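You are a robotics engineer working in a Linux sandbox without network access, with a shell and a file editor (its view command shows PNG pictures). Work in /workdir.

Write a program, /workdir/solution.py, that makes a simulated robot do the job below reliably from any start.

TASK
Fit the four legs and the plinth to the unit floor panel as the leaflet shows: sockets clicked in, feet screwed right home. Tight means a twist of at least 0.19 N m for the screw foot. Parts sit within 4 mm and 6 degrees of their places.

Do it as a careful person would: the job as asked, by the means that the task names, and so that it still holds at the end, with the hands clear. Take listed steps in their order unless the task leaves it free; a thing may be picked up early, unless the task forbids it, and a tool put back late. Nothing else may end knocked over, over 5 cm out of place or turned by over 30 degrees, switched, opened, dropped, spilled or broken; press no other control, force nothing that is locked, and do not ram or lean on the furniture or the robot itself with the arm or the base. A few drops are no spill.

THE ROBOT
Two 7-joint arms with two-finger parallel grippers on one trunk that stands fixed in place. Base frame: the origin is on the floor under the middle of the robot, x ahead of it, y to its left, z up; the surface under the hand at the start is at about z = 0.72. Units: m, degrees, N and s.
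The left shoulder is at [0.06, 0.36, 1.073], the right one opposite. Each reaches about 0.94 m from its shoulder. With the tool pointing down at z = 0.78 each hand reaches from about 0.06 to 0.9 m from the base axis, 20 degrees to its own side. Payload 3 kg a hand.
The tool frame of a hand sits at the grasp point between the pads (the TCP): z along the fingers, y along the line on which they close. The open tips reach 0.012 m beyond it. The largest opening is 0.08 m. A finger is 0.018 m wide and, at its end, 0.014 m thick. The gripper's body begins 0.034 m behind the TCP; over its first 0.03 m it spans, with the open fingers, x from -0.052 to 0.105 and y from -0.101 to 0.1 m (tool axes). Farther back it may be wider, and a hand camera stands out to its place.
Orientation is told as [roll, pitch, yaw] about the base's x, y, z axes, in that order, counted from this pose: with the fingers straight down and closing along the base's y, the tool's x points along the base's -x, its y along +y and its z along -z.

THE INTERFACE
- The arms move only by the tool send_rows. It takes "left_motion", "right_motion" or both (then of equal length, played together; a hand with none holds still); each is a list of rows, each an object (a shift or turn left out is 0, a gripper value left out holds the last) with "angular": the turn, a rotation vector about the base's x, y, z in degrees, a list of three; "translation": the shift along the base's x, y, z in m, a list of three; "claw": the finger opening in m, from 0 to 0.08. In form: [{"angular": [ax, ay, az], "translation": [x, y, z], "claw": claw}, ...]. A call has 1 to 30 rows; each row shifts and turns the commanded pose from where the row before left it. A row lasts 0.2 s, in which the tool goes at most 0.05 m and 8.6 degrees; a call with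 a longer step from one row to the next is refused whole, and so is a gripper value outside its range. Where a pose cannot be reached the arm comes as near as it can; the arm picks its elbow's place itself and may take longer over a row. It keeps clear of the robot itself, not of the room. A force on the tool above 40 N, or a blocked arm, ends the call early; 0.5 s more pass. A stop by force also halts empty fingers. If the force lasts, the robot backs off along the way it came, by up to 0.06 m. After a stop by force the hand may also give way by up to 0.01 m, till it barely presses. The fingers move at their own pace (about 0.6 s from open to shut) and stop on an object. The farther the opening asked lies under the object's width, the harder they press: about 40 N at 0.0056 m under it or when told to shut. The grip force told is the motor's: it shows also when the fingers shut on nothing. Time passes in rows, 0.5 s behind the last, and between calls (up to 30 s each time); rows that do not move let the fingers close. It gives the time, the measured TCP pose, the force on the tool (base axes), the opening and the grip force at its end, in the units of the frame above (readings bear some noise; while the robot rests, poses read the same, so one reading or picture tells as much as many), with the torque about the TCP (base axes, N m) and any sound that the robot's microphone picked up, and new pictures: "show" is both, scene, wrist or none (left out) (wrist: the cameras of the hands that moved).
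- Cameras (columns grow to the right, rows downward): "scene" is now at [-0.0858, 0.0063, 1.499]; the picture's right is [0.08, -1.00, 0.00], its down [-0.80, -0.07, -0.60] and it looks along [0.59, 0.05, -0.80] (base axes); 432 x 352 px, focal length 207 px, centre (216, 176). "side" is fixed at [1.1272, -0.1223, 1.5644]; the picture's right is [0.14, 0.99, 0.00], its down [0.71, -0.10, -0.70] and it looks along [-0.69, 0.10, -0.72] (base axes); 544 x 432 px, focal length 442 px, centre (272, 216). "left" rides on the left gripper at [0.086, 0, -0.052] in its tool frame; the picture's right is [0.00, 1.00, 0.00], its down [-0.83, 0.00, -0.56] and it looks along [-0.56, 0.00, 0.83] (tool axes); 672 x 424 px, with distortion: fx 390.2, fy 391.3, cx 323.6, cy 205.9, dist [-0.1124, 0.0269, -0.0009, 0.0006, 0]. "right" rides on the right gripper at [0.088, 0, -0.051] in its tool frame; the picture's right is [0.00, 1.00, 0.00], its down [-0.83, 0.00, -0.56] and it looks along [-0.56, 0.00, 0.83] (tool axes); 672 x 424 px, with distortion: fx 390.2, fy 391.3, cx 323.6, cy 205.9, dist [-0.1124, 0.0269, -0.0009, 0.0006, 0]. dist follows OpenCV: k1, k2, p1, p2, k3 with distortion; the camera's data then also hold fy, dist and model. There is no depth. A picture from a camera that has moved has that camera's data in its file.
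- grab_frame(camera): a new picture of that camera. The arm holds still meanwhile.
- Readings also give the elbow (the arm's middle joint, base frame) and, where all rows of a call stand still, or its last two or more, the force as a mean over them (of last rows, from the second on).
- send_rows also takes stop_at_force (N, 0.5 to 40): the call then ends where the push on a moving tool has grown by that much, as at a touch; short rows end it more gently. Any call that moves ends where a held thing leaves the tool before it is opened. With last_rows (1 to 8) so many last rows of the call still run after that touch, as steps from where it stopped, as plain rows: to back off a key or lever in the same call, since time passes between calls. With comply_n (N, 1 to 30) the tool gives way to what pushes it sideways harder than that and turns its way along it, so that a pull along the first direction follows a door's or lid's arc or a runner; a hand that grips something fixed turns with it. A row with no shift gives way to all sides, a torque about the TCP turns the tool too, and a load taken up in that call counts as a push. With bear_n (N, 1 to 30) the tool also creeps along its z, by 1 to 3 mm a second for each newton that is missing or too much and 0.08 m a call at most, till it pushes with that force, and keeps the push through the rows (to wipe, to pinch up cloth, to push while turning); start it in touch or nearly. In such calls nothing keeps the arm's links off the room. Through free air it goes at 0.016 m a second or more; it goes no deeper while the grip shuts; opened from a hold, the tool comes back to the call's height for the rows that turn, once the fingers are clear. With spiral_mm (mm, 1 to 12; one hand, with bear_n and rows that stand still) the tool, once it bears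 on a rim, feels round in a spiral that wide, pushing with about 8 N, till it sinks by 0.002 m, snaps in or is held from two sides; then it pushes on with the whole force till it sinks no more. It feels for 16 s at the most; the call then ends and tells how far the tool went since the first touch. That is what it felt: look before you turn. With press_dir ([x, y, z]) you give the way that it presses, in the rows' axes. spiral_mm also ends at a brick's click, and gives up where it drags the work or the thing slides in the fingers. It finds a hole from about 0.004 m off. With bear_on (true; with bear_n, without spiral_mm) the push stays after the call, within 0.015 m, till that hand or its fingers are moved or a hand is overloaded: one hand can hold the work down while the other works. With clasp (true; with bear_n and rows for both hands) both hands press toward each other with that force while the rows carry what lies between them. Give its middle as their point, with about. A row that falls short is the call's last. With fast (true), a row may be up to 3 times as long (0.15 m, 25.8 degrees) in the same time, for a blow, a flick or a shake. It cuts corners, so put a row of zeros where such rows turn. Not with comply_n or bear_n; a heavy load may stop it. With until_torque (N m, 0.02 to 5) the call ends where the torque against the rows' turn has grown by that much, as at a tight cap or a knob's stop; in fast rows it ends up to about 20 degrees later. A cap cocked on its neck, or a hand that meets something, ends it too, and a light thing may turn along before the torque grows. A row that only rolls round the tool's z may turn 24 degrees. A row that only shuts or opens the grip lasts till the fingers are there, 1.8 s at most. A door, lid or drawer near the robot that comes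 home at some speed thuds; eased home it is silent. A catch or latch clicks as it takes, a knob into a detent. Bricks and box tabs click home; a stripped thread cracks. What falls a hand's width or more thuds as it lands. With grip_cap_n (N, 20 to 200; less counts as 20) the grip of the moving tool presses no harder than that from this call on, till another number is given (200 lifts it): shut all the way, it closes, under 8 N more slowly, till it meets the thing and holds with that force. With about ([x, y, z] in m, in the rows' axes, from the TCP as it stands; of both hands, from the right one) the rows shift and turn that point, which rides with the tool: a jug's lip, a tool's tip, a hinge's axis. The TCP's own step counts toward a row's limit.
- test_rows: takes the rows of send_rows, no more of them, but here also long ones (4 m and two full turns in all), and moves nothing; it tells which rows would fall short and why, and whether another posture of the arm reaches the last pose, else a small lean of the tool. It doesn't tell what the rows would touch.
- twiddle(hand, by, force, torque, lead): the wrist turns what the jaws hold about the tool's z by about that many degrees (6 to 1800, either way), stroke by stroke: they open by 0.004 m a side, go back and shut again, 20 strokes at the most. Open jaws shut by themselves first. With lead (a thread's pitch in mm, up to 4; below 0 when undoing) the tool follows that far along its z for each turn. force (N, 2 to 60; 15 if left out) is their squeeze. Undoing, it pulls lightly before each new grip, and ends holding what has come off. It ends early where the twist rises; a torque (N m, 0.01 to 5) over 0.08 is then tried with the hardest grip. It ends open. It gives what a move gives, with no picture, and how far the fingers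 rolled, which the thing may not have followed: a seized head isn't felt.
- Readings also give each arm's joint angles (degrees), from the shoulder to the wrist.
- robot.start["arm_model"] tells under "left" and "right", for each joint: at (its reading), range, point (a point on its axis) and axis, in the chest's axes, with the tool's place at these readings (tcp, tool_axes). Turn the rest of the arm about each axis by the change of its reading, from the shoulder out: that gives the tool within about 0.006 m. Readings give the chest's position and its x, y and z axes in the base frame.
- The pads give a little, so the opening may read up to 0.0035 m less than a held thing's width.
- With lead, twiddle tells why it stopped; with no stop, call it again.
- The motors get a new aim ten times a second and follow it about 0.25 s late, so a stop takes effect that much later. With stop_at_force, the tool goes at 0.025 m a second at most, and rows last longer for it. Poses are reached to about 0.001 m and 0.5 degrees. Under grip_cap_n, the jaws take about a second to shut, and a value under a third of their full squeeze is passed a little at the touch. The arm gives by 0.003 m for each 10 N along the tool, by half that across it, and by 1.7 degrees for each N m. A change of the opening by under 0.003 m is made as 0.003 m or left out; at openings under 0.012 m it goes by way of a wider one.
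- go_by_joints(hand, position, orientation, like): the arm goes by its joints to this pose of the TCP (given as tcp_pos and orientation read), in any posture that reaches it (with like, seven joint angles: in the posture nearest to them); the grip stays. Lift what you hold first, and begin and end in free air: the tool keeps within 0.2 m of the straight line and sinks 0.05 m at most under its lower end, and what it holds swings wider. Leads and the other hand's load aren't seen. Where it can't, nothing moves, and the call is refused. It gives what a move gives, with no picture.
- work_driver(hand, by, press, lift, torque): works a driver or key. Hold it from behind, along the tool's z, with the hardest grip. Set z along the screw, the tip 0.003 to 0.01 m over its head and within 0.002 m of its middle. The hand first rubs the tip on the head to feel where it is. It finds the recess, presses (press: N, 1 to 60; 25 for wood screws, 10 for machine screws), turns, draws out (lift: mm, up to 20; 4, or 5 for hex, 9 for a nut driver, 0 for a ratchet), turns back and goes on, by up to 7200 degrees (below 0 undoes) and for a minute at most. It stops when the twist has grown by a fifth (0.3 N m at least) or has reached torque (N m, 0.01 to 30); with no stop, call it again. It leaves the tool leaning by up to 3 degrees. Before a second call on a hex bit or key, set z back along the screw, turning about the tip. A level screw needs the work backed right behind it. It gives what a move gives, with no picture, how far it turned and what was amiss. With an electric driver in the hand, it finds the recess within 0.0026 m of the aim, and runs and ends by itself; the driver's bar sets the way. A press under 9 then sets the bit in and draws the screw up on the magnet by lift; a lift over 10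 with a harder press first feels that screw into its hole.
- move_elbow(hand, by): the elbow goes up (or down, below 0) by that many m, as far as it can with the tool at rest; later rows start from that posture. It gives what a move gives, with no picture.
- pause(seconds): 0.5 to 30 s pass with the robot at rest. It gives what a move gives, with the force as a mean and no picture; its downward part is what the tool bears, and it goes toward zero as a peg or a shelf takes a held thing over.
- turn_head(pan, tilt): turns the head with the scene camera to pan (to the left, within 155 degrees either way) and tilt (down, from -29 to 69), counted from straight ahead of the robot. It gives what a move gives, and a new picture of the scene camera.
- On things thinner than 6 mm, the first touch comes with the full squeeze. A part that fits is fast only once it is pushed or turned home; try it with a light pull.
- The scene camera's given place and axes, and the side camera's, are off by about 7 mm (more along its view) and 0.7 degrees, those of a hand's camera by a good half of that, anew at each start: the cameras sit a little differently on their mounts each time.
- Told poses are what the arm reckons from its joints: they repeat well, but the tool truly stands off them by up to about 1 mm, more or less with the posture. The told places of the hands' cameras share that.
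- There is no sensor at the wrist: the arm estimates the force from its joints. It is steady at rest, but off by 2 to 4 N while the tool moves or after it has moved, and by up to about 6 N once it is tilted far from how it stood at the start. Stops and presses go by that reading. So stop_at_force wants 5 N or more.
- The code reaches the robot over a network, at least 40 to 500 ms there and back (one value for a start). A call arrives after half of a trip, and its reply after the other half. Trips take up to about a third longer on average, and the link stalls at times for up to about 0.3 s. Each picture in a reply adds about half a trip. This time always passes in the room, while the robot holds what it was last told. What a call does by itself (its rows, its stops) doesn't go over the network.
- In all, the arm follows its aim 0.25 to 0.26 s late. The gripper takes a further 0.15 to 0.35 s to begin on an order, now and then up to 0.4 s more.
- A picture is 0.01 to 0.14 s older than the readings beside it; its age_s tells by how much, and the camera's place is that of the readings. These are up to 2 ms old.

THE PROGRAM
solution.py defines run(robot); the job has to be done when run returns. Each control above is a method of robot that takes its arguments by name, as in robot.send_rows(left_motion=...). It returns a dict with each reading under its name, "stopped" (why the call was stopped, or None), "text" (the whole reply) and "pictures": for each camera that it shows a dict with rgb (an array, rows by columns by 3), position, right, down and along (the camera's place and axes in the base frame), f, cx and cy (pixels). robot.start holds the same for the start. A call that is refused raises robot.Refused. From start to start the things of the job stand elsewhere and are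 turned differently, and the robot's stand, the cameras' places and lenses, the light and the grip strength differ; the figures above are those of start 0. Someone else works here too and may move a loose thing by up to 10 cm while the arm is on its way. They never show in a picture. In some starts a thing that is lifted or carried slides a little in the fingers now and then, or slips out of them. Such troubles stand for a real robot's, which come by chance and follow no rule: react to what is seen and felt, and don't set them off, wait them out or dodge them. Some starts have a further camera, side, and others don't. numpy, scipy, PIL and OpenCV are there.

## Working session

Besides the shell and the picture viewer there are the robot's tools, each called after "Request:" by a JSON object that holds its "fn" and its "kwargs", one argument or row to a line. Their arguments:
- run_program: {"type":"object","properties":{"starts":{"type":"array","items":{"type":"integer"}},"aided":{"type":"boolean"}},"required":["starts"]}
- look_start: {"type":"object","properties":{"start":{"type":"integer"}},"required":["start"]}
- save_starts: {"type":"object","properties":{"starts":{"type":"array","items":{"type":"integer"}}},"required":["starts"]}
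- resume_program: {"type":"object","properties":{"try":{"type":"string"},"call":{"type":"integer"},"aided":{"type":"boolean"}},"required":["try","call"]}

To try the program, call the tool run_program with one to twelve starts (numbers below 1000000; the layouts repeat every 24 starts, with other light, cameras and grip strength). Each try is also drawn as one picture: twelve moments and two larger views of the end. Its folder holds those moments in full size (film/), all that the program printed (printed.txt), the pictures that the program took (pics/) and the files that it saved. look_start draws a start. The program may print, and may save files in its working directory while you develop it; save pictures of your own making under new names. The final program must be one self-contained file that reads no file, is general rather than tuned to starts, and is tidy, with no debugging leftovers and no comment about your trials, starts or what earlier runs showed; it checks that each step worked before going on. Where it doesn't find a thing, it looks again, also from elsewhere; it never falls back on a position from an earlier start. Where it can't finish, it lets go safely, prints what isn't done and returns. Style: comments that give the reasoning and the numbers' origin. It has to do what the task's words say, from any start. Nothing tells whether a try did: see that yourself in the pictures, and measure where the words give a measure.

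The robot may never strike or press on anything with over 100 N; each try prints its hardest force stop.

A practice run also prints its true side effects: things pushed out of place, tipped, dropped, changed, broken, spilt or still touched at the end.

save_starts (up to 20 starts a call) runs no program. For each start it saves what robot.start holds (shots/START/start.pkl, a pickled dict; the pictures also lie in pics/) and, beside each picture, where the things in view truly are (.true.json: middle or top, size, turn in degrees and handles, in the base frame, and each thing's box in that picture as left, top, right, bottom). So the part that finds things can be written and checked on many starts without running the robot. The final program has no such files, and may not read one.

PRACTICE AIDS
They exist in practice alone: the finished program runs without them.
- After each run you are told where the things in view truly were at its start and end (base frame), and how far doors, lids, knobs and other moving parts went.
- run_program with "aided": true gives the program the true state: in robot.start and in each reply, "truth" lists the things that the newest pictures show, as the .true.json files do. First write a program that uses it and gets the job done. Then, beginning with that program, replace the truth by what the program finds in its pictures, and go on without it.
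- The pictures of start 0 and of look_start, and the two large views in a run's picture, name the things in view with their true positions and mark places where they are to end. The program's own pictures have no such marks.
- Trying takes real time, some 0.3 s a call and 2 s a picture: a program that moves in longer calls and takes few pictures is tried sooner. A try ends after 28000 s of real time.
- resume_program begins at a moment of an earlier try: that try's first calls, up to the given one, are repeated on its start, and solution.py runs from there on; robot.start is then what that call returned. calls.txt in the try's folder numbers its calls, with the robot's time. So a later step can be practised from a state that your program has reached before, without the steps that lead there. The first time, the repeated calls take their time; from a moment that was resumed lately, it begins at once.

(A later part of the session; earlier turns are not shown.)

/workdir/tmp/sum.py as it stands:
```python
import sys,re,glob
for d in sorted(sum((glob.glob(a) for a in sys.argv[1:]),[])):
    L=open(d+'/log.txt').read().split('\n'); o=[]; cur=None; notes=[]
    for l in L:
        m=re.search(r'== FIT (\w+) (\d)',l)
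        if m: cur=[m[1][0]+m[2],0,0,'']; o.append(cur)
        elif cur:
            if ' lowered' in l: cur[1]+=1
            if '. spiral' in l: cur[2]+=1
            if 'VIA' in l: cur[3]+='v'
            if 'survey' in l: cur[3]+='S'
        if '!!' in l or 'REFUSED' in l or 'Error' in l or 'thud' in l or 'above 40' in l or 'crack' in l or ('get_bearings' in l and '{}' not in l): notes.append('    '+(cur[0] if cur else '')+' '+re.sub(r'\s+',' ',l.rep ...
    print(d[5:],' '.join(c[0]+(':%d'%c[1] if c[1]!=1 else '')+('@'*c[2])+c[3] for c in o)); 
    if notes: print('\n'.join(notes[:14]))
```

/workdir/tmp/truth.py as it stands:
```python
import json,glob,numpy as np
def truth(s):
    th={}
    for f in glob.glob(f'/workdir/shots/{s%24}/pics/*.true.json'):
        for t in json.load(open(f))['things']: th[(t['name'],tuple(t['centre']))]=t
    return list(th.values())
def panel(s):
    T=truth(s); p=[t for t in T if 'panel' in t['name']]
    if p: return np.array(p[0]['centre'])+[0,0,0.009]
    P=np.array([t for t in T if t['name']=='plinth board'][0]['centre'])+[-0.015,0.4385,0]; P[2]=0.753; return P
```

Request:
{"fn": "run_program", "kwargs": {
  "starts": [65,67,68,69,70,71,72,73,74,75,76,77]
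}}

```text
start 65: the program ran to its end; ended at 1103 s after 586 calls; force stops 0; side effects: none; picture: runs/027_start65/film.png
truly, at the start (base frame, m): leg tube middle [0.433, -0.298, 0.791], turned -90.0 degrees; leg tube middle [0.387, -0.294, 0.791], turned 4.0 degrees; leg tube middle [0.583, -0.298, 0.791], turned -90.0 degrees; leg tube middle [0.658, -0.298, 0.791], turned -90.0 degrees; plinth clip middle [0.715, 0.365, 0.738], turned -91.0 degrees; plinth clip middle [0.689, 0.285, 0.745], turned 0.0 degrees; plinth board middle [0.538, -0.451, 0.804], turned -90.0 degrees; leg socket middle [0.428, 0.377, 0.757], turned -90.0 degrees; screw foot middle [0.408, -0.375, 0.762], turned -90.0 degrees; leg socket middle [0.428, 0.282, 0.757], turned -90.0 degrees; screw foot middle [0.49, -0.375, 0.762], turned -90.0 degrees; leg socket middle [0.557, 0.449, 0.748], turned 120.0 degrees; screw foot middle [0.572, -0.375, 0.762], turned -90.0 degrees; leg socket middle [0.538, 0.282, 0.757], turned -90.0 degrees; screw foot middle [0.69, -0.363, 0.761], turned -154.0 degrees; unit floor panel middle [0.523, -0.013, 0.744], turned -90.0 degrees
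truly, at the end (base frame, m): leg tube middle [0.441, -0.168, 0.814], turned -90.0 degrees; leg tube middle [0.605, 0.172, 0.814], turned -1.0 degrees; leg tube middle [0.441, 0.172, 0.814], turned -89.0 degrees; leg tube middle [0.604, -0.168, 0.814], turned -90.0 degrees; plinth clip middle [0.604, -0.178, 0.793], turned -91.0 degrees; plinth clip middle [0.44, -0.178, 0.793], turned -92.0 degrees; plinth board middle [0.521, -0.213, 0.822], turned -90.0 degrees; leg socket middle [0.441, 0.172, 0.762], turned -90.0 degrees; screw foot middle [0.441, -0.168, 0.867], turned -52.0 degrees; leg socket middle [0.605, 0.172, 0.762], turned -90.0 degrees; screw foot middle [0.604, -0.168, 0.867], turned -66.0 degrees; leg socket middle [0.605, -0.168, 0.762], turned -90.0 degrees; screw foot middle [0.441, 0.172, 0.867], turned -38.0 degrees; leg socket middle [0.441, -0.168, 0.763], turned -90.0 degrees; screw foot middle [0.605, 0.172, 0.867], turned -105.0 degrees
truly, parts that move: vice handle turns from 0 (shut) to 5040 (open) degrees: 1440 at the start, 1440 to 1440 on the way, 1440 at the end
fitted 15 calls 586 t 1102 real 1608 cpu 54

start 67: the program ran to its end; ended at 1634 s after 889 calls; force stops 0; side effects: none; picture: runs/027_start67/film.png
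truly, at the start (base frame, m): leg tube middle [0.471, -0.231, 0.791], turned 175.0 degrees; leg tube middle [0.608, -0.248, 0.791], turned -90.0 degrees; leg tube middle [0.683, -0.248, 0.791], turned -90.0 degrees; leg tube middle [0.758, -0.248, 0.791], turned -90.0 degrees; plinth clip middle [0.736, 0.486, 0.745], turned 129.0 degrees; plinth clip middle [0.748, 0.351, 0.745], turned -92.0 degrees; plinth board middle [0.638, -0.402, 0.804], turned -90.0 degrees; leg socket middle [0.528, 0.427, 0.757], turned -90.0 degrees; screw foot middle [0.461, -0.331, 0.76], turned 60.0 degrees; leg socket middle [0.528, 0.332, 0.757], turned -90.0 degrees; screw foot middle [0.59, -0.325, 0.762], turned -90.0 degrees; leg socket middle [0.638, 0.427, 0.757], turned -90.0 degrees; screw foot middle [0.672, -0.325, 0.762], turned -90.0 degrees; leg socket middle [0.638, 0.332, 0.757], turned -90.0 degrees; screw foot middle [0.754, -0.325, 0.762], turned -90.0 degrees; unit floor panel middle [0.623, 0.037, 0.744], turned -90.0 degrees
truly, at the end (base frame, m): leg tube middle [0.705, 0.222, 0.814], turned 180.0 degrees; leg tube middle [0.541, -0.116, 0.815], turned -90.0 degrees; leg tube middle [0.541, 0.221, 0.814], turned -89.0 degrees; leg tube middle [0.705, -0.116, 0.815], turned -90.0 degrees; plinth clip middle [0.541, -0.127, 0.793], turned -90.0 degrees; plinth clip middle [0.705, -0.126, 0.793], turned -90.0 degrees; plinth board middle [0.632, -0.166, 0.802], turned -90.0 degrees; leg socket middle [0.541, 0.222, 0.762], turned -90.0 degrees; screw foot middle [0.705, 0.222, 0.867], turned 121.0 degrees; leg socket middle [0.705, 0.222, 0.762], turned -90.0 degrees; screw foot middle [0.705, -0.113, 0.868], turned -78.0 degrees; leg socket middle [0.705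, -0.118, 0.763], turned -90.0 degrees; screw foot middle [0.541, 0.221, 0.867], turned -43.0 degrees; leg socket middle [0.541, -0.118, 0.763], turned -90.0 degrees; screw foot middle [0.541, -0.113, 0.868], turned -80.0 degrees
truly, parts that move: vice handle turns from 0 (shut) to 5040 (open) degrees: 1440 at the start, 1440 to 1440 on the way, 1440 at the end
fitted 14 calls 889 t 1634 real 2007 cpu 68

start 68: the program ran to its end; ended at 1316 s after 639 calls; force stops 0; side effects: none; picture: runs/027_start68/film.png
truly, at the start (base frame, m): leg tube middle [0.488, -0.181, 0.791], turned 114.0 degrees; leg tube middle [0.608, -0.198, 0.791], turned -90.0 degrees; leg tube middle [0.878, -0.18, 0.734], turned 180.0 degrees; leg tube middle [0.758, -0.198, 0.791], turned -90.0 degrees; plinth clip middle [0.762, 0.512, 0.745], turned -45.0 degrees; plinth clip middle [0.798, 0.339, 0.745], turned -83.0 degrees; plinth board middle [0.638, -0.352, 0.804], turned -90.0 degrees; leg socket middle [0.528, 0.477, 0.757], turned -90.0 degrees; screw foot middle [0.46, -0.253, 0.76], turned 63.0 degrees; leg socket middle [0.528, 0.382, 0.757], turned -90.0 degrees; screw foot middle [0.59, -0.275, 0.762], turned -90.0 degrees; leg socket middle [0.638, 0.477, 0.757], turned -90.0 degrees; screw foot middle [0.672, -0.237, 0.76], turned 169.0 degrees; leg socket middle [0.638, 0.382, 0.757], turned -90.0 degrees; screw foot middle [0.754, -0.275, 0.762], turned -90.0 degrees; unit floor panel middle [0.623, 0.087, 0.744], turned -90.0 degrees
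truly, at the end (base frame, m): leg tube middle [0.705, 0.272, 0.814], turned 91.0 degrees; leg tube middle [0.54, 0.271, 0.814], turned -90.0 degrees; leg tube middle [0.54, -0.068, 0.814], turned -90.0 degrees; leg tube middle [0.704, -0.068, 0.814], turned -91.0 degrees; plinth clip middle [0.54, -0.078, 0.793], turned -90.0 degrees; plinth clip middle [0.704, -0.077, 0.793], turned -91.0 degrees; plinth board middle [0.622, -0.112, 0.822], turned -90.0 degrees; leg socket middle [0.705, 0.272, 0.762], turned -90.0 degrees; screw foot middle [0.705, 0.272, 0.867], turned 164.0 degrees; leg socket middle [0.541, 0.272, 0.762], turned -90.0 degrees; screw foot middle [0.704, -0.068, 0.867], turned -89.0 degrees; leg socket middle [0.704, -0.068, 0.763], turned -90.0 degrees; screw foot middle [0.54, -0.068, 0.867], turned -148.0 degrees; leg socket middle [0.541, -0.068, 0.763], turned -90.0 degrees; screw foot middle [0.54, 0.271, 0.867], turned 0.0 degrees
truly, parts that move: vice handle turns from 0 (shut) to 5040 (open) degrees: 1440 at the start, 1440 to 1440 on the way, 1440 at the end
fitted 15 calls 639 t 1315 real 1839 cpu 71

start 69: the program ran to its end; ended at 1364 s after 609 calls; force stops 0; side effects: none; picture: runs/027_start69/film.png
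truly, at the start (base frame, m): leg tube middle [0.533, -0.198, 0.791], turned -90.0 degrees; leg tube middle [0.608, -0.198, 0.791], turned -90.0 degrees; leg tube middle [0.683, -0.198, 0.791], turned -90.0 degrees; leg tube middle [0.466, -0.198, 0.791], turned -141.0 degrees; plinth clip middle [0.789, 0.491, 0.745], turned 18.0 degrees; plinth clip middle [0.761, 0.374, 0.745], turned -34.0 degrees; plinth board middle [0.638, -0.352, 0.804], turned -90.0 degrees; leg socket middle [0.571, 0.545, 0.748], turned -131.0 degrees; screw foot middle [0.508, -0.275, 0.762], turned -90.0 degrees; leg socket middle [0.528, 0.382, 0.757], turned -90.0 degrees; screw foot middle [0.59, -0.275, 0.762], turned -90.0 degrees; leg socket middle [0.695, 0.535, 0.749], turned -1.0 degrees; screw foot middle [0.672, -0.275, 0.762], turned -90.0 degrees; leg socket middle [0.638, 0.382, 0.757], turned -90.0 degrees; screw foot middle [0.754, -0.275, 0.762], turned -90.0 degrees; unit floor panel middle [0.623, 0.087, 0.744], turned -90.0 degrees
truly, at the end (base frame, m): leg tube middle [0.541, 0.272, 0.814], turned -89.0 degrees; leg tube middle [0.705, -0.069, 0.814], turned -89.0 degrees; leg tube middle [0.54, -0.068, 0.814], turned -90.0 degrees; leg tube middle [0.705, 0.271, 0.814], turned -89.0 degrees; plinth clip middle [0.54, -0.077, 0.793], turned -90.0 degrees; plinth clip middle [0.704, -0.078, 0.793], turned -90.0 degrees; plinth board middle [0.622, -0.112, 0.822], turned -90.0 degrees; leg socket middle [0.541, 0.271, 0.762], turned 90.0 degrees; screw foot middle [0.705, 0.271, 0.867], turned -29.0 degrees; leg socket middle [0.541, -0.069, 0.763], turned -90.0 degrees; screw foot middle [0.705, -0.069, 0.867], turned -69.0 degrees; leg socket middle [0.705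, 0.271, 0.762], turned -90.0 degrees; screw foot middle [0.54, -0.068, 0.867], turned -57.0 degrees; leg socket middle [0.705, -0.069, 0.762], turned -90.0 degrees; screw foot middle [0.541, 0.272, 0.867], turned 28.0 degrees
truly, parts that move: vice handle turns from 0 (shut) to 5040 (open) degrees: 1440 at the start, 1440 to 1440 on the way, 1440 at the end
fitted 15 calls 609 t 1364 real 2020 cpu 61

start 70: the program ran to its end; ended at 1119 s after 602 calls; force stops 0; side effects: none; picture: runs/027_start70/film.png
truly, at the start (base frame, m): leg tube middle [0.483, -0.198, 0.791], turned -90.0 degrees; leg tube middle [0.436, -0.196, 0.791], turned 93.0 degrees; leg tube middle [0.633, -0.198, 0.791], turned -90.0 degrees; leg tube middle [0.708, -0.198, 0.791], turned -90.0 degrees; plinth clip middle [0.759, 0.475, 0.742], turned 141.0 degrees; plinth clip middle [0.731, 0.394, 0.745], turned 79.0 degrees; plinth board middle [0.588, -0.352, 0.804], turned -90.0 degrees; leg socket middle [0.455, 0.546, 0.748], turned 162.0 degrees; screw foot middle [0.458, -0.275, 0.762], turned -90.0 degrees; leg socket middle [0.478, 0.382, 0.757], turned -90.0 degrees; screw foot middle [0.563, -0.194, 0.76], turned 165.0 degrees; leg socket middle [0.61, 0.563, 0.74], turned 83.0 degrees; screw foot middle [0.622, -0.275, 0.762], turned -90.0 degrees; leg socket middle [0.588, 0.382, 0.757], turned -90.0 degrees; screw foot middle [0.779, -0.267, 0.738], turned 26.0 degrees; unit floor panel middle [0.573, 0.087, 0.744], turned -90.0 degrees
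truly, at the end (base frame, m): leg tube middle [0.656, 0.271, 0.814], turned -89.0 degrees; leg tube middle [0.491, 0.271, 0.814], turned 90.0 degrees; leg tube middle [0.491, -0.068, 0.814], turned -90.0 degrees; leg tube middle [0.655, -0.068, 0.814], turned -90.0 degrees; plinth clip middle [0.49, -0.077, 0.793], turned -90.0 degrees; plinth clip middle [0.655, -0.077, 0.793], turned -90.0 degrees; plinth board middle [0.573, -0.112, 0.822], turned -90.0 degrees; leg socket middle [0.491, 0.272, 0.762], turned 90.0 degrees; screw foot middle [0.491, 0.271, 0.867], turned 44.0 degrees; leg socket middle [0.655, 0.271, 0.762], turned -90.0 degrees; screw foot middle [0.656, 0.271, 0.867], turned -77.0 degrees; leg socket middle [0.655, -0.069, 0.762], turned -90.0 degrees; screw foot middle [0.655, -0.068, 0.867], turned -72.0 degrees; leg socket middle [0.491, -0.068, 0.763], turned -90.0 degrees; screw foot middle [0.491, -0.068, 0.867], turned -79.0 degrees
truly, parts that move: vice handle turns from 0 (shut) to 5040 (open) degrees: 1440 at the start, 1440 to 1440 on the way, 1440 at the end
fitted 15 calls 602 t 1119 real 1716 cpu 75

start 71: the program ran to its end; ended at 1231 s after 657 calls; force stops 0; side effects: none; picture: runs/027_start71/film.png
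truly, at the start (base frame, m): leg tube middle [0.483, -0.098, 0.791], turned -90.0 degrees; leg tube middle [0.558, -0.098, 0.791], turned -90.0 degrees; leg tube middle [0.633, -0.098, 0.791], turned -90.0 degrees; leg tube middle [0.708, -0.098, 0.791], turned -90.0 degrees; plinth clip middle [0.753, 0.626, 0.742], turned -162.0 degrees; plinth clip middle [0.715, 0.476, 0.745], turned 37.0 degrees; plinth board middle [0.588, -0.252, 0.804], turned -90.0 degrees; leg socket middle [0.43, 0.669, 0.745], turned 86.0 degrees; screw foot middle [0.412, -0.153, 0.76], turned -105.0 degrees; leg socket middle [0.478, 0.482, 0.757], turned -90.0 degrees; screw foot middle [0.54, -0.175, 0.762], turned -90.0 degrees; leg socket middle [0.588, 0.577, 0.757], turned -90.0 degrees; screw foot middle [0.622, -0.175, 0.762], turned -90.0 degrees; leg socket middle [0.588, 0.482, 0.757], turned -90.0 degrees; screw foot middle [0.704, -0.175, 0.762], turned -90.0 degrees; unit floor panel middle [0.573, 0.187, 0.744], turned -90.0 degrees
truly, at the end (base frame, m): leg tube middle [0.655, 0.372, 0.814], turned -89.0 degrees; leg tube middle [0.491, 0.372, 0.814], turned -91.0 degrees; leg tube middle [0.491, 0.032, 0.814], turned -90.0 degrees; leg tube middle [0.655, 0.032, 0.814], turned -90.0 degrees; plinth clip middle [0.655, 0.022, 0.793], turned -90.0 degrees; plinth clip middle [0.49, 0.022, 0.793], turned -90.0 degrees; plinth board middle [0.573, -0.014, 0.822], turned -90.0 degrees; leg socket middle [0.491, 0.372, 0.762], turned -90.0 degrees; screw foot middle [0.655, 0.372, 0.867], turned -132.0 degrees; leg socket middle [0.655, 0.372, 0.762], turned -90.0 degrees; screw foot middle [0.491, 0.372, 0.867], turned -68.0 degrees; leg socket middle [0.491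, 0.032, 0.763], turned -90.0 degrees; screw foot middle [0.656, 0.032, 0.867], turned -62.0 degrees; leg socket middle [0.655, 0.032, 0.763], turned -90.0 degrees; screw foot middle [0.491, 0.032, 0.867], turned -49.0 degrees
truly, parts that move: vice handle turns from 0 (shut) to 5040 (open) degrees: 1440 at the start, 1440 to 1440 on the way, 1440 at the end
fitted 15 calls 657 t 1231 real 1904 cpu 65

start 72: the program ran to its end; ended at 1230 s after 559 calls; force stops 0; side effects: none; picture: runs/027_start72/film.png
truly, at the start (base frame, m): leg tube middle [0.341, -0.226, 0.791], turned 156.0 degrees; leg tube middle [0.458, -0.248, 0.791], turned -90.0 degrees; leg tube middle [0.533, -0.248, 0.791], turned -90.0 degrees; leg tube middle [0.608, -0.248, 0.791], turned -90.0 degrees; plinth clip middle [0.633, 0.425, 0.745], turned 141.0 degrees; plinth clip middle [0.632, 0.304, 0.745], turned -172.0 degrees; plinth board middle [0.488, -0.401, 0.804], turned -90.0 degrees; leg socket middle [0.327, 0.504, 0.749], turned 123.0 degrees; screw foot middle [0.358, -0.325, 0.762], turned -90.0 degrees; leg socket middle [0.378, 0.332, 0.757], turned -90.0 degrees; screw foot middle [0.44, -0.325, 0.762], turned -90.0 degrees; leg socket middle [0.488, 0.427, 0.757], turned -90.0 degrees; screw foot middle [0.522, -0.325, 0.762], turned -90.0 degrees; leg socket middle [0.488, 0.332, 0.757], turned -90.0 degrees; screw foot middle [0.666, -0.314, 0.738], turned 0.0 degrees; unit legs leaflet middle [0.804, -0.011, 0.853], turned -81.0 degrees
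truly, at the end (base frame, m): leg tube middle [0.555, 0.222, 0.814], turned 179.0 degrees; leg tube middle [0.392, -0.118, 0.814], turned -90.0 degrees; leg tube middle [0.391, 0.222, 0.814], turned -89.0 degrees; leg tube middle [0.555, -0.118, 0.814], turned -90.0 degrees; plinth clip middle [0.391, -0.128, 0.793], turned -91.0 degrees; plinth clip middle [0.555, -0.128, 0.793], turned -90.0 degrees; plinth board middle [0.473, -0.163, 0.822], turned -90.0 degrees; leg socket middle [0.391, 0.222, 0.762], turned 90.0 degrees; screw foot middle [0.555, 0.222, 0.867], turned -46.0 degrees; leg socket middle [0.555, 0.222, 0.762], turned -90.0 degrees; screw foot middle [0.555, -0.118, 0.867], turned -76.0 degrees; leg socket middle [0.391, -0.118, 0.763], turned -90.0 degrees; screw foot middle [0.391, 0.222, 0.867], turned -42.0 degrees; leg socket middle [0.555, -0.118, 0.763], turned -90.0 degrees; screw foot middle [0.392, -0.118, 0.867], turned 164.0 degrees
truly, parts that move: vice handle turns from 0 (shut) to 5040 (open) degrees: 1440 at the start, 1440 to 1440 on the way, 1440 at the end
fitted 15 calls 559 t 1230 real 1724 cpu 57

start 73: the program ran to its end; ended at 1257 s after 627 calls; force stops 0; side effects: none; picture: runs/027_start73/film.png
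truly, at the start (base frame, m): leg tube middle [0.583, -0.098, 0.791], turned -90.0 degrees; leg tube middle [0.658, -0.098, 0.791], turned -90.0 degrees; leg tube middle [0.733, -0.098, 0.791], turned -90.0 degrees; leg tube middle [0.528, -0.098, 0.791], turned -58.0 degrees; plinth clip middle [0.829, 0.638, 0.744], turned -167.0 degrees; plinth clip middle [0.839, 0.449, 0.745], turned -91.0 degrees; plinth board middle [0.688, -0.252, 0.804], turned -90.0 degrees; leg socket middle [0.549, 0.637, 0.748], turned -127.0 degrees; screw foot middle [0.511, -0.195, 0.76], turned -176.0 degrees; leg socket middle [0.578, 0.482, 0.757], turned -90.0 degrees; screw foot middle [0.64, -0.175, 0.762], turned -90.0 degrees; leg socket middle [0.688, 0.577, 0.757], turned -90.0 degrees; screw foot middle [0.722, -0.175, 0.762], turned -90.0 degrees; leg socket middle [0.688, 0.482, 0.757], turned -90.0 degrees; screw foot middle [0.804, -0.175, 0.762], turned -90.0 degrees; unit floor panel middle [0.673, 0.187, 0.744], turned -90.0 degrees
truly, at the end (base frame, m): leg tube middle [0.591, 0.371, 0.814], turned -89.0 degrees; leg tube middle [0.755, 0.031, 0.814], turned -91.0 degrees; leg tube middle [0.591, 0.032, 0.814], turned -90.0 degrees; leg tube middle [0.755, 0.371, 0.814], turned -92.0 degrees; plinth clip middle [0.59, 0.023, 0.793], turned -90.0 degrees; plinth clip middle [0.755, 0.022, 0.793], turned -91.0 degrees; plinth board middle [0.671, -0.012, 0.822], turned -90.0 degrees; leg socket middle [0.591, 0.371, 0.762], turned -90.0 degrees; screw foot middle [0.755, 0.371, 0.867], turned -159.0 degrees; leg socket middle [0.591, 0.031, 0.763], turned -90.0 degrees; screw foot middle [0.591, 0.371, 0.867], turned -33.0 degrees; leg socket middle [0.755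, 0.371, 0.762], turned -90.0 degrees; screw foot middle [0.755, 0.031, 0.867], turned -20.0 degrees; leg socket middle [0.755, 0.031, 0.762], turned -90.0 degrees; screw foot middle [0.59, 0.032, 0.867], turned -56.0 degrees
truly, parts that move: vice handle turns from 0 (shut) to 5040 (open) degrees: 1440 at the start, 1440 to 1440 on the way, 1440 at the end
fitted 15 calls 627 t 1257 real 1811 cpu 54

start 74: the program ran to its end; ended at 1330 s after 601 calls; force stops 0; side effects: none; picture: runs/027_start74/film.png
truly, at the start (base frame, m): leg tube middle [0.492, -0.172, 0.791], turned 79.0 degrees; leg tube middle [0.608, -0.198, 0.791], turned -90.0 degrees; leg tube middle [0.683, -0.198, 0.791], turned -90.0 degrees; leg tube middle [0.871, -0.159, 0.734], turned 2.0 degrees; plinth clip middle [0.808, 0.482, 0.742], turned 153.0 degrees; plinth clip middle [0.773, 0.364, 0.745], turned -67.0 degrees; plinth board middle [0.638, -0.352, 0.804], turned -90.0 degrees; leg socket middle [0.528, 0.477, 0.757], turned -90.0 degrees; screw foot middle [0.508, -0.275, 0.762], turned -90.0 degrees; leg socket middle [0.528, 0.382, 0.757], turned -90.0 degrees; screw foot middle [0.59, -0.275, 0.762], turned -90.0 degrees; leg socket middle [0.638, 0.477, 0.757], turned -90.0 degrees; screw foot middle [0.672, -0.275, 0.762], turned -90.0 degrees; leg socket middle [0.638, 0.382, 0.757], turned -90.0 degrees; screw foot middle [0.763, -0.226, 0.758], turned 146.0 degrees; unit floor panel middle [0.623, 0.087, 0.744], turned -90.0 degrees
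truly, at the end (base frame, m): leg tube middle [0.705, 0.271, 0.814], turned -179.0 degrees; leg tube middle [0.705, -0.069, 0.814], turned -90.0 degrees; leg tube middle [0.541, 0.271, 0.814], turned 1.0 degrees; leg tube middle [0.541, -0.068, 0.814], turned 91.0 degrees; plinth clip middle [0.541, -0.078, 0.793], turned -90.0 degrees; plinth clip middle [0.705, -0.078, 0.793], turned -90.0 degrees; plinth board middle [0.623, -0.112, 0.822], turned -90.0 degrees; leg socket middle [0.705, 0.271, 0.762], turned -90.0 degrees; screw foot middle [0.705, 0.271, 0.867], turned -38.0 degrees; leg socket middle [0.541, 0.271, 0.762], turned -90.0 degrees; screw foot middle [0.541, -0.068, 0.867], turned -50.0 degrees; leg socket middle [0.705, -0.069, 0.762], turned -90.0 degrees; screw foot middle [0.705, -0.069, 0.867], turned -60.0 degrees; leg socket middle [0.541, -0.069, 0.763], turned -90.0 degrees; screw foot middle [0.541, 0.271, 0.867], turned 76.0 degrees
truly, parts that move: vice handle turns from 0 (shut) to 5040 (open) degrees: 1440 at the start, 1440 to 1440 on the way, 1440 at the end
fitted 15 calls 601 t 1330 real 1874 cpu 73

start 75: the program ran to its end; ended at 1105 s after 594 calls; force stops 0; side effects: none; picture: runs/027_start75/film.png
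truly, at the start (base frame, m): leg tube middle [0.316, -0.234, 0.791], turned 178.0 degrees; leg tube middle [0.458, -0.248, 0.791], turned -90.0 degrees; leg tube middle [0.533, -0.248, 0.791], turned -90.0 degrees; leg tube middle [0.608, -0.248, 0.791], turned -90.0 degrees; plinth clip middle [0.619, 0.501, 0.74], turned -23.0 degrees; plinth clip middle [0.649, 0.371, 0.745], turned 32.0 degrees; plinth board middle [0.488, -0.401, 0.804], turned -90.0 degrees; leg socket middle [0.328, 0.493, 0.748], turned 152.0 degrees; screw foot middle [0.315, -0.291, 0.76], turned -90.0 degrees; leg socket middle [0.378, 0.332, 0.757], turned -90.0 degrees; screw foot middle [0.44, -0.325, 0.762], turned -90.0 degrees; leg socket middle [0.498, 0.509, 0.74], turned -92.0 degrees; screw foot middle [0.522, -0.325, 0.762], turned -90.0 degrees; leg socket middle [0.488, 0.332, 0.757], turned -90.0 degrees; screw foot middle [0.604, -0.325, 0.762], turned -90.0 degrees; unit floor panel middle [0.473, 0.037, 0.744], turned -90.0 degrees
truly, at the end (base frame, m): leg tube middle [0.555, 0.222, 0.814], turned -89.0 degrees; leg tube middle [0.391, -0.119, 0.814], turned -90.0 degrees; leg tube middle [0.556, -0.118, 0.814], turned -89.0 degrees; leg tube middle [0.391, 0.222, 0.814], turned -90.0 degrees; plinth clip middle [0.391, -0.128, 0.793], turned -90.0 degrees; plinth clip middle [0.555, -0.128, 0.793], turned -90.0 degrees; plinth board middle [0.473, -0.164, 0.822], turned -90.0 degrees; leg socket middle [0.391, 0.222, 0.762], turned 90.0 degrees; screw foot middle [0.555, 0.222, 0.867], turned -88.0 degrees; leg socket middle [0.555, 0.222, 0.762], turned -90.0 degrees; screw foot middle [0.391, -0.119, 0.867], turned -53.0 degrees; leg socket middle [0.555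, -0.118, 0.762], turned 90.0 degrees; screw foot middle [0.391, 0.222, 0.867], turned -27.0 degrees; leg socket middle [0.391, -0.118, 0.763], turned -90.0 degrees; screw foot middle [0.556, -0.118, 0.867], turned -50.0 degrees
truly, parts that move: vice handle turns from 0 (shut) to 5040 (open) degrees: 1440 at the start, 1440 to 1440 on the way, 1440 at the end
fitted 15 calls 594 t 1105 real 1580 cpu 50

start 76: the program ran to its end; ended at 1186 s after 645 calls; force stops 0; side effects: none; picture: runs/027_start76/film.png
truly, at the start (base frame, m): leg tube middle [0.461, -0.151, 0.791], turned -114.0 degrees; leg tube middle [0.608, -0.148, 0.791], turned -90.0 degrees; leg tube middle [0.683, -0.148, 0.791], turned -90.0 degrees; leg tube middle [0.758, -0.148, 0.791], turned -90.0 degrees; plinth clip middle [0.746, 0.607, 0.737], turned -173.0 degrees; plinth clip middle [0.785, 0.441, 0.745], turned -101.0 degrees; plinth board middle [0.638, -0.302, 0.804], turned -90.0 degrees; leg socket middle [0.528, 0.527, 0.757], turned -90.0 degrees; screw foot middle [0.508, -0.225, 0.762], turned -90.0 degrees; leg socket middle [0.528, 0.432, 0.757], turned -90.0 degrees; screw foot middle [0.59, -0.225, 0.762], turned -90.0 degrees; leg socket middle [0.638, 0.527, 0.757], turned -90.0 degrees; screw foot middle [0.672, -0.225, 0.762], turned -90.0 degrees; leg socket middle [0.638, 0.432, 0.757], turned -90.0 degrees; screw foot middle [0.906, -0.218, 0.745], turned -109.0 degrees; unit floor panel middle [0.623, 0.137, 0.744], turned -90.0 degrees
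truly, at the end (base frame, m): leg tube middle [0.705, 0.322, 0.814], turned -89.0 degrees; leg tube middle [0.541, 0.322, 0.814], turned -91.0 degrees; leg tube middle [0.705, -0.018, 0.814], turned -92.0 degrees; leg tube middle [0.542, -0.018, 0.814], turned -90.0 degrees; plinth clip middle [0.541, -0.028, 0.793], turned -91.0 degrees; plinth clip middle [0.705, -0.028, 0.793], turned -91.0 degrees; plinth board middle [0.622, -0.063, 0.822], turned -90.0 degrees; leg socket middle [0.705, 0.322, 0.762], turned -90.0 degrees; screw foot middle [0.705, 0.322, 0.867], turned -42.0 degrees; leg socket middle [0.541, 0.322, 0.762], turned -90.0 degrees; screw foot middle [0.541, 0.322, 0.867], turned -44.0 degrees; leg socket middle [0.705, -0.018, 0.762], turned -90.0 degrees; screw foot middle [0.705, -0.018, 0.867], turned -63.0 degrees; leg socket middle [0.541, -0.018, 0.763], turned -90.0 degrees; screw foot middle [0.542, -0.018, 0.867], turned 49.0 degrees
truly, parts that move: vice handle turns from 0 (shut) to 5040 (open) degrees: 1440 at the start, 1440 to 1440 on the way, 1440 at the end
fitted 15 calls 645 t 1186 real 1750 cpu 57

start 77: the program ran to its end; ended at 1290 s after 607 calls; force stops 0; side effects: none; picture: runs/027_start77/film.png
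truly, at the start (base frame, m): leg tube middle [0.482, -0.18, 0.791], turned 97.0 degrees; leg tube middle [0.608, -0.198, 0.791], turned -90.0 degrees; leg tube middle [0.683, -0.198, 0.791], turned -90.0 degrees; leg tube middle [0.758, -0.198, 0.791], turned -90.0 degrees; plinth clip middle [0.76, 0.507, 0.745], turned -135.0 degrees; plinth clip middle [0.763, 0.371, 0.745], turned 176.0 degrees; plinth board middle [0.638, -0.352, 0.804], turned -90.0 degrees; leg socket middle [0.463, 0.514, 0.749], turned -67.0 degrees; screw foot middle [0.485, -0.237, 0.76], turned -1.0 degrees; leg socket middle [0.528, 0.382, 0.757], turned -90.0 degrees; screw foot middle [0.59, -0.275, 0.762], turned -90.0 degrees; leg socket middle [0.606, 0.574, 0.745], turned -104.0 degrees; screw foot middle [0.672, -0.275, 0.762], turned -90.0 degrees; leg socket middle [0.638, 0.382, 0.757], turned -90.0 degrees; screw foot middle [0.754, -0.275, 0.762], turned -90.0 degrees; unit floor panel middle [0.623, 0.087, 0.744], turned -90.0 degrees
truly, at the end (base frame, m): leg tube middle [0.705, 0.272, 0.814], turned 89.0 degrees; leg tube middle [0.541, 0.271, 0.814], turned -89.0 degrees; leg tube middle [0.705, -0.069, 0.814], turned -90.0 degrees; leg tube middle [0.541, -0.068, 0.814], turned -90.0 degrees; plinth clip middle [0.541, -0.078, 0.793], turned -90.0 degrees; plinth clip middle [0.705, -0.079, 0.793], turned -90.0 degrees; plinth board middle [0.623, -0.114, 0.822], turned -90.0 degrees; leg socket middle [0.705, 0.272, 0.762], turned -90.0 degrees; screw foot middle [0.705, 0.272, 0.867], turned -35.0 degrees; leg socket middle [0.541, -0.068, 0.762], turned -90.0 degrees; screw foot middle [0.705, -0.069, 0.867], turned -74.0 degrees; leg socket middle [0.541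, 0.272, 0.762], turned 90.0 degrees; screw foot middle [0.541, -0.068, 0.867], turned -63.0 degrees; leg socket middle [0.705, -0.068, 0.762], turned -90.0 degrees; screw foot middle [0.541, 0.271, 0.867], turned 29.0 degrees
truly, parts that move: vice handle turns from 0 (shut) to 5040 (open) degrees: 1440 at the start, 1440 to 1440 on the way, 1440 at the end
fitted 15 calls 607 t 1290 real 1856 cpu 62
```

```bash
cd /workdir; python3 tmp/sum.py 'runs/027*' | grep -v 'All parts\|REFUSED'; sed -n '/FIT plinth/,$p' runs/027_start67/log.txt | head -30 | cut -c1-170; grep -H 'plinth \[\|hold plinth' runs/027*/log.txt | cut -c6-110
```

```text
027_start65 s0 s1 s2 s3 t2 t3 t0 t1 c0 c1 f2 f3 f0 f1 p0
027_start67 s0 s1 s2@ s3@ t2 t3 t0 t1 c0 c1 f2 f3 f0 f1 p0:0SSSSSSSSSSS
    t3  214 406s !! the tube slipped in the right hand.
    p0  562 1091s !! the plinth slipped in the right hand.
    p0  596 1147s !! the fingers missed the plinth.
    p0  627 1201s !! the plinth is not where it was.
    p0  656 1249s !! the plinth is not where it was.
    p0  685 1297s !! the plinth is not where it was.
    p0  714 1344s !! the plinth is not where it was.
    p0  743 1392s !! the plinth is not where it was.
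    p0  772 1440s !! the plinth is not where it was.
    p0  801 1487s !! the plinth is not where it was.
    p0  830 1535s !! the plinth is not where it was.
    p0  859 1583s !! the plinth is not where it was.
    p0  888 1631s !! the plinth is not where it was.
027_start68 s0 s1 s2 s3@ t2 t3@ t0 t1:2v c0:2 c1 f2 f3 f0 f1 p0:2@
    f3  407 844s !! something is in the way of the foot.
027_start69 s0@ s1 s2@ s3 t2@ t3@ t0 t1 c0 c1 f2 f3 f0 f1 p0
027_start70 s0 s1 s2@ s3@ t2 t3@ t0@ t1@ c0:2v c1 f2 f3 f0 f1 p0
027_start71 s0@ s1 s2 s3:2v t2 t3 t0 t1 c0 c1:7 f2 f3 f0 f1 p0
    c0  283 536s !! the clip is not where it was.
027_start72 s0 s1 s2@ s3 t2 t3@ t0 t1@ c0 c1 f2 f3 f0 f1 p0
027_start73 s0@ s1 s2 s3 t2 t3 t0 t1@ c0:2v c1 f2 f3 f0 f1 p0
    s3  163 314s !! the socket slipped in the left hand.
027_start74 s0 s1@ s2 s3@ t2@ t3 t0 t1:2v c0 c1 f2 f3 f0 f1 p0
027_start75 s0 s1@ s2@ s3 t2@ t3@ t0 t1 c0 c1 f2 f3 f0 f1 p0
027_start76 s0@ s1 s2 s3:2@ t2 t3@ t0 t1 c0:2 c1 f2 f3 f0 f1:2v p0
027_start77 s0@ s1@@ s2 s3:2v t2 t3 t0 t1@ c0 c1 f2 f3 f0 f1 p0
 553 1075s == FIT plinth 0 real 1564
 553 1075s   plan right direct from [  14.9 -438.1   50.2] tilt 0 tool 0/0 c0.0 w16
 556 1080s    come_to plinth q0.62 moved [-0.1 -0.1 -2.3] [-0.5 -1.2  0.1] 
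 559 1085s    homed True [ 0.2  0.1 -0.8] [-0.4 -0.1 -0. ]
 561 1090s    taken w16.1
 562 1091s     . go_by_joints the held thing left the tool; the commanded pose is now the measured one 
 562 1091s !! Trying again: the plinth slipped in the right hand.
 573 1106s    look_round missing {'plinth': 1}
 589 1133s    survey missing {}
 589 1133s   plan right direct from [ -60.7 -272.7   96.3] tilt 0 tool 0/0 c0.0 w16
 592 1140s    come_to plinth q0.40 moved [-0.1  1.3  3.2] [1.6 2.  0.2] 
 595 1146s    homed True [0.1 0.3 0.6] [-0.1  0.4  0.1]
 596 1147s !! Trying again: the fingers missed the plinth.
 608 1166s    look_round missing {'plinth': 1}
 624 1194s    survey missing {}
 624 1194s   plan right direct from [   7.4 -269.2   93. ] tilt 0 tool 0/0 c0.0 w16
 627 1201s    come_to plinth q0.23 moved [ 0.5 -0.7  0.4] [ 0.8 -2.3  0.5] 
 627 1201s !! Trying again: the plinth is not where it was.
 637 1215s    look_round missing {'plinth': 1}
 653 1242s    survey missing {}
 653 1242s   plan right direct from [   8.1 -235.3   66.3] tilt 0 tool 0/0 c0.0 w16
 656 1249s    come_to plinth q0.21 moved [-0.  -0.1  0.1] [ 0.1 -0.1  0.1] 
 656 1249s !! Trying again: the plinth is not where it was.
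 666 1263s    look_round missing {'plinth': 1}
 682 1290s    survey missing {}
 682 1290s   plan right direct from [   8.  -235.    66.5] tilt 0 tool 0/0 c0.0 w16
 685 1297s    come_to plinth q0.20 moved [0.  0.1 0.3] [-0.3 -1.3  0.2] 
 685 1297s !! Trying again: the plinth is not where it was.
 695 1311s    look_round missing {'plinth': 1}
 711 1338s    survey missing {}
027_start65/log.txt: 585 1099s    confirmed plinth [-1.5  0.  -0.3]
027_start68/log.txt: 638 1311s    confirmed plinth [-0.9  1.1 -0.2]
027_start69/log.txt: 608 1359s    confirmed plinth [-0.7  1.  -0.4]
027_start70/log.txt: 601 1115s    confirmed plinth [ 0.3  1.2 -0.3]
027_start71/log.txt: 656 1227s    confirmed plinth [-0.1 -0.6 -0.4]
027_start72/log.txt: 558 1226s    confirmed plinth [-0.2  0.3 -0.2]
027_start73/log.txt: 626 1253s    confirmed plinth [-1.3  1.1 -0.3]
027_start74/log.txt: 600 1326s    confirmed plinth [ 0.7  1.  -0.2]
027_start75/log.txt: 593 1102s    confirmed plinth [-0.5 -1.2 -0.2]
027_start76/log.txt: 644 1182s    confirmed plinth [-0.5  0.2 -0. ]
027_start77/log.txt: 606 1285s    confirmed plinth [ 0.7 -1.4 -0.4]
```

View /workdir/runs/027_start67/film.png

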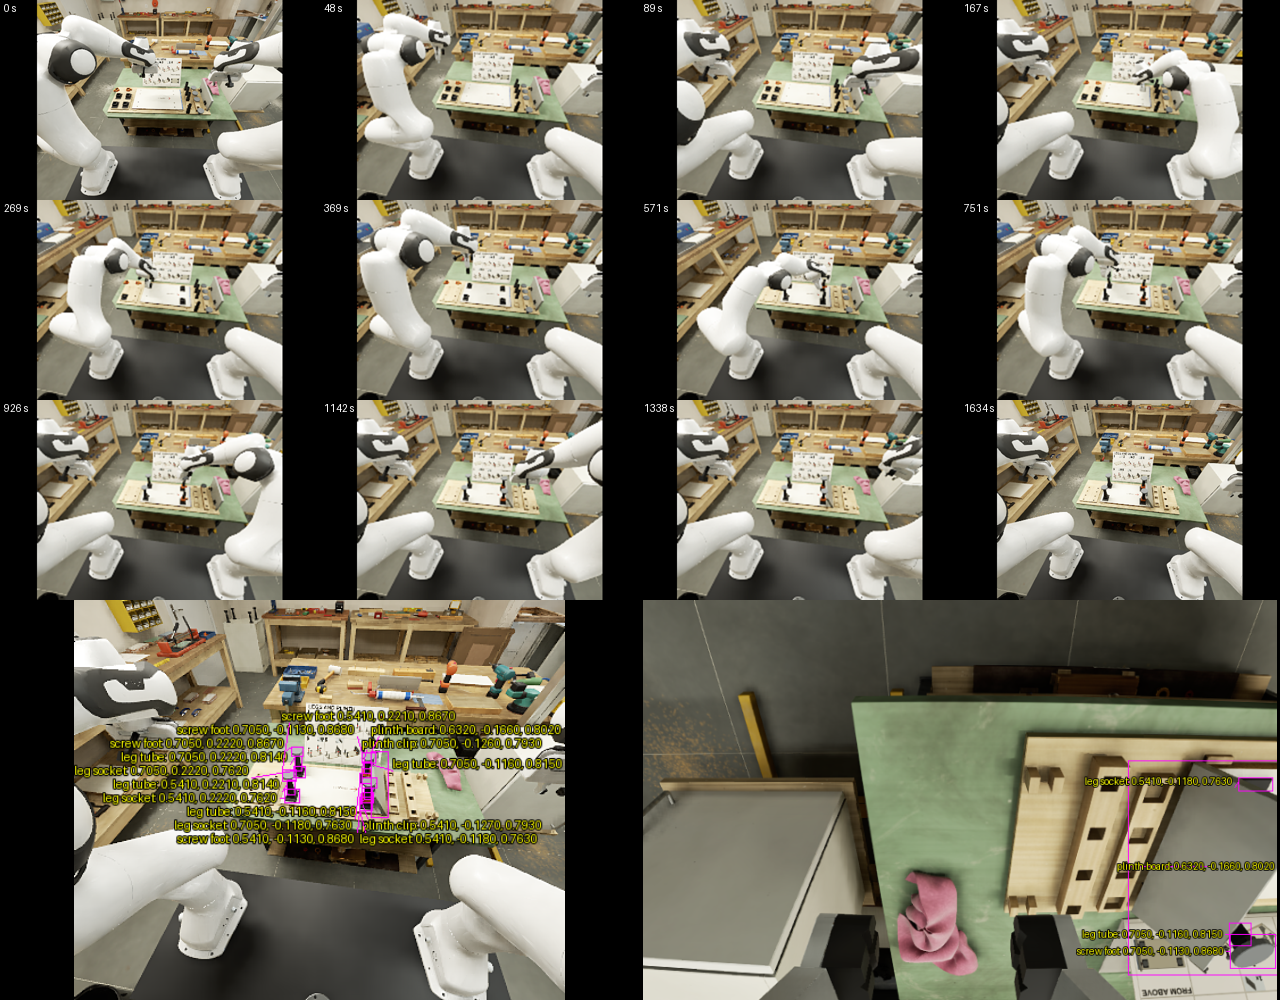

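```bash
cd /workdir; cat dev/lib.py; cat tmp/mont.py; ls runs/027_start67/pics | awk -F_ '$1>=556 && $1<=592' | grep png | tr '\n' ' '; echo; ls runs/018_start1/pics | awk -F_ '$1>=620 && $1<=670' | grep png | tr '\n' ' '; sed -n '/FIT plinth/,$p' runs/018_start1/log.txt | head -12 | cut -c1-150; sed -n '/FIT plinth/,$p' runs/019_start44/log.txt | head -14 | cut -c1-150
```

```text
import sys,pickle,glob,time,os
sys.path.insert(0,'/workdir/tmp')
for _f in sorted(glob.glob('/workdir/dev/p[0-9]*.py')): exec(compile(open(_f).read(),_f,'exec'))
import truth as TR
np.set_printoptions(precision=2,suppress=True,linewidth=170)
def data(s,keep=None):
    f=sorted(glob.glob(f'/workdir/runs/01[234]_start{s}/data.pkl'))[-1]; d=pickle.load(open(f,'rb')); d['views']={}
    for h in HANDS:
        m,b,cam=d[h]; vs=[]
        for i,pic in d['sur_'+h]:
            if keep and i not in keep: continue
            v=View(pic,m); v.fingers=fingers(v.told@inverse(cam),0.08); v.i=i; vs.append(v)
        d['views'][h]=vs
    d['bench']=d['left'][1]
    return d
def mont(ims,cols,name,sc=1.0):
    ims=[cv2.resize(np.ascontiguousarray(i if i.ndim==3 else np.dstack([i]*3)),None,fx=sc,fy=sc,interpolation=cv2.INTER_AREA if sc<1 else cv2.INTER_CUBIC) for i in ims]
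    while len(ims)%cols: ims.append(ims[0]*0)
    cv2.imwrite(name,np.vstack([np.hstack(ims[i:i+cols]) for i in range(0,len(ims),cols)])[...,::-1])
HAVE=(0,2,3,4,5,7,8,9,11,12,13,16)

def draw_edges(v,bodies,blockers=(),sc=1.0):
    im=cv2.resize(((v.rgb/255.)**0.7*255).astype(np.uint8),None,fx=sc,fy=sc,interpolation=cv2.INTER_CUBIC)
    for b in bodies:
        for p in v.project(carry(b.pose,b.shape.points[visible_edges(b,v,[o for o in blockers if o is not b])])):
            cv2.circle(im,tuple(np.round(((p+.5)*sc-.5)*16).astype(int)),12,(255,0,255),-1,cv2.LINE_AA,4)
    return im
def tilt(p): return round(float(angle(p.pose[:3,2],Z)))
def match(p,T):
    c=[t for t in T if p.kind in t['name'].split() and not(p.kind=='plinth' and 'clip' in t['name'])]
    t=min(c,key=lambda t:np.linalg.norm(np.array(t['centre'])-p.centre)); return (p.centre-t['centre'])*1000,t['tilt']
def scene_of(s):
    b,L,ps=pickle.load(open(f'/workdir/tmp/scene{s}.pkl','rb')); sc=Scene(); sc.bench=b; sc.fixtures=[Body(JIG,b),Part('leaflet',L)]; sc.parts=[Part(*p) for p in ps]; return sc
def crops(p,views,blockers,half=70,sc=2):
    out=[]
    for v in views:
        im=draw_edges(v,[p],blockers,sc); c=v.project(p.centre)*sc
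        out.append(cv2.getRectSubPix(im,(2*half*sc,2*half*sc),(float(c[0]),float(c[1]))))
    return out
class FakeRobot:
    class Refused(Exception): pass
    def __init__(s,n): s.start=pickle.load(open(f'/workdir/shots/{n}/start.pkl','rb'))
def fake_arms(sc,n):
    r=FakeRobot(n); sc.arms=[Arm(r,h,sc) for h in HANDS]
    for a in sc.arms: a.pose=a.rest; a.joints=a.posture(a.rest)
def ttilt(p): return round(float(angle(p[:3,2],-Z)))
def load_view(f):
    d=pickle.load(open(f,'rb')); v=View(d['pic']); v.pose=d['pose']; v.fingers=fingers(d['fingers'],d['opening']); v.d=d; v.tool=d['fingers']
    v.parts=[Part(*b) for b in d['bodies']]; v.others=[Part(*b) for b in d['others']]; return v
def load_state(f):
    st=pickle.load(open(f,'rb')); sc=Scene(); sc.bench=st['bench']; sc.fixtures=[Body(JIG,sc.bench),Part('leaflet',st['leaflet'])]
    for k,pose,i in st['parts']:
        p=Part(k,pose); p.place=None if i is None else PLACES[k][i]; sc.parts.append(p)
    class R:
        start=st['start']
        class Refused(Exception): pass
    job=Job(R); sc.arms=job.scene.arms; job.scene=job.lookout.scene=job.fitter.scene=sc
    for a,(m,b) in zip(sc.arms,st['arms']): a.mount,a.bench,a.scene=m,b,sc; a.pose=a.rest; a.joints=a.posture(a.rest)
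    return job
import json
def load_pics(run,a,b,job):
    vs=[]
    for f in sorted(glob.glob(f'/workdir/runs/{run}/pics/*.json'),key=lambda f:int(os.path.basename(f).split('_')[0])):
        n,h=os.path.basename(f)[:-5].split('_')[:2]
        if a<=int(n)<=b and h in HANDS:
            pic=json.load(open(f)); pic['rgb']=cv2.imread(f[:-4]+'png')[...,::-1]; arm=job.scene.arms[HANDS.index(h)]
            v=View(pic,arm.mount); v.fingers=fingers(v.told@inverse(arm.camera),0.05); v.n=int(n); vs.append(v)
    return vs
import sys,cv2,numpy as np
# usage: mont.py out cols scale files...
out,cols,sc=sys.argv[1],int(sys.argv[2]),float(sys.argv[3])
ims=[]
for f in sys.argv[4:]:
    rot=False
    if f.endswith(':r'): f=f[:-2];rot=True
    crop=None
    if '@' in f:
        f,c=f.split('@');crop=[int(v) for v in c.split(',')]
    im=cv2.imread(f)
    if crop: im=im[crop[1]:crop[3],crop[0]:crop[2]]
    if rot: im=im[::-1,::-1].copy()
    ims.append(cv2.resize(im,None,fx=sc,fy=sc,interpolation=cv2.INTER_CUBIC if sc>1 else cv2.INTER_AREA))
H=max(i.shape[0] for i in ims);W=max(i.shape[1] for i in ims)
rows=(len(ims)+cols-1)//cols
M=np.zeros((rows*H,cols*W,3),np.uint8)
for k,i in enumerate(ims):
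    M[k//cols*H:k//cols*H+i.shape[0],k%cols*W:k%cols*W+i.shape[1]]=i
cv2.imwrite(out,M)
556_right.png 563_right.png 570_right.png 573_right.png 
 617 1159s == FIT plinth 0 real 1827
 617 1159s   plan right direct from [  14.9 -438.6   50.7] tilt 0 tool 0/0 c0.0 w16
 620 1165s    come_to plinth q0.72 moved [ 0.1  0.2 -2.1] [ 0.2 -1.5 -0.2] err[ 1.1  0.  -1.7] tilt 2/0
 623 1170s    homed True [-0.1 -0.4 -1. ] [-0.2  0.   0.1]
 625 1175s    taken w15.9
 626 1176s     . go_by_joints the held thing left the tool; the commanded pose is now the measured one 
 626 1176s !! Trying again: the plinth slipped in the right hand.
 637 1189s    look_round missing {'plinth': 1}
 719 1318s    survey missing {'plinth': 1}
 719 1318s   plan none
 802 1447s    survey missing {'plinth': 1}
 802 1447s   plan none
 564 1130s == FIT plinth 0 real 1566
 564 1130s   plan right direct from [  14.9 -438.4   50.9] tilt 0 tool 0/0 c0.0 w16
 568 1140s    come_to plinth q0.86 moved [ 0.2 -0.3 -0.4] [ 0.   0.3 -0. ] 
 571 1146s    homed True [ 0.  -0.7  0.1] [-0.2  0.4 -0.5]
 573 1150s     . send_rows the held thing left the tool; the commanded pose is now the measured one 
 573 1150s !! Trying again: the plinth slipped in the right hand.
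 584 1170s    look_round missing {}
 584 1170s   plan right direct from [  16.1 -438.5   50.5] tilt 0 tool 0/0 c0.0 w16
 587 1177s    come_to plinth q0.75 moved [-0.5  0.  -1.7] [ 0.1 -2.1 -0.2] 
 590 1182s    homed True [ 0.3 -0.3  0.7] [0.1 0.1 0.1]
 592 1187s    taken w15.9
 594 1189s    measure plinth True q0.95 moved [-0.   0.  -1.6] [ 0.3  0.2 -0. ] 
 594 1189s    sight [-0.2 -0.  -0.1] hold [ -0.1  -0.4 112.3]
 597 1194s    homed True [0.2 0.2 0.1] [ 0.3 -0.2 -0.2]
```

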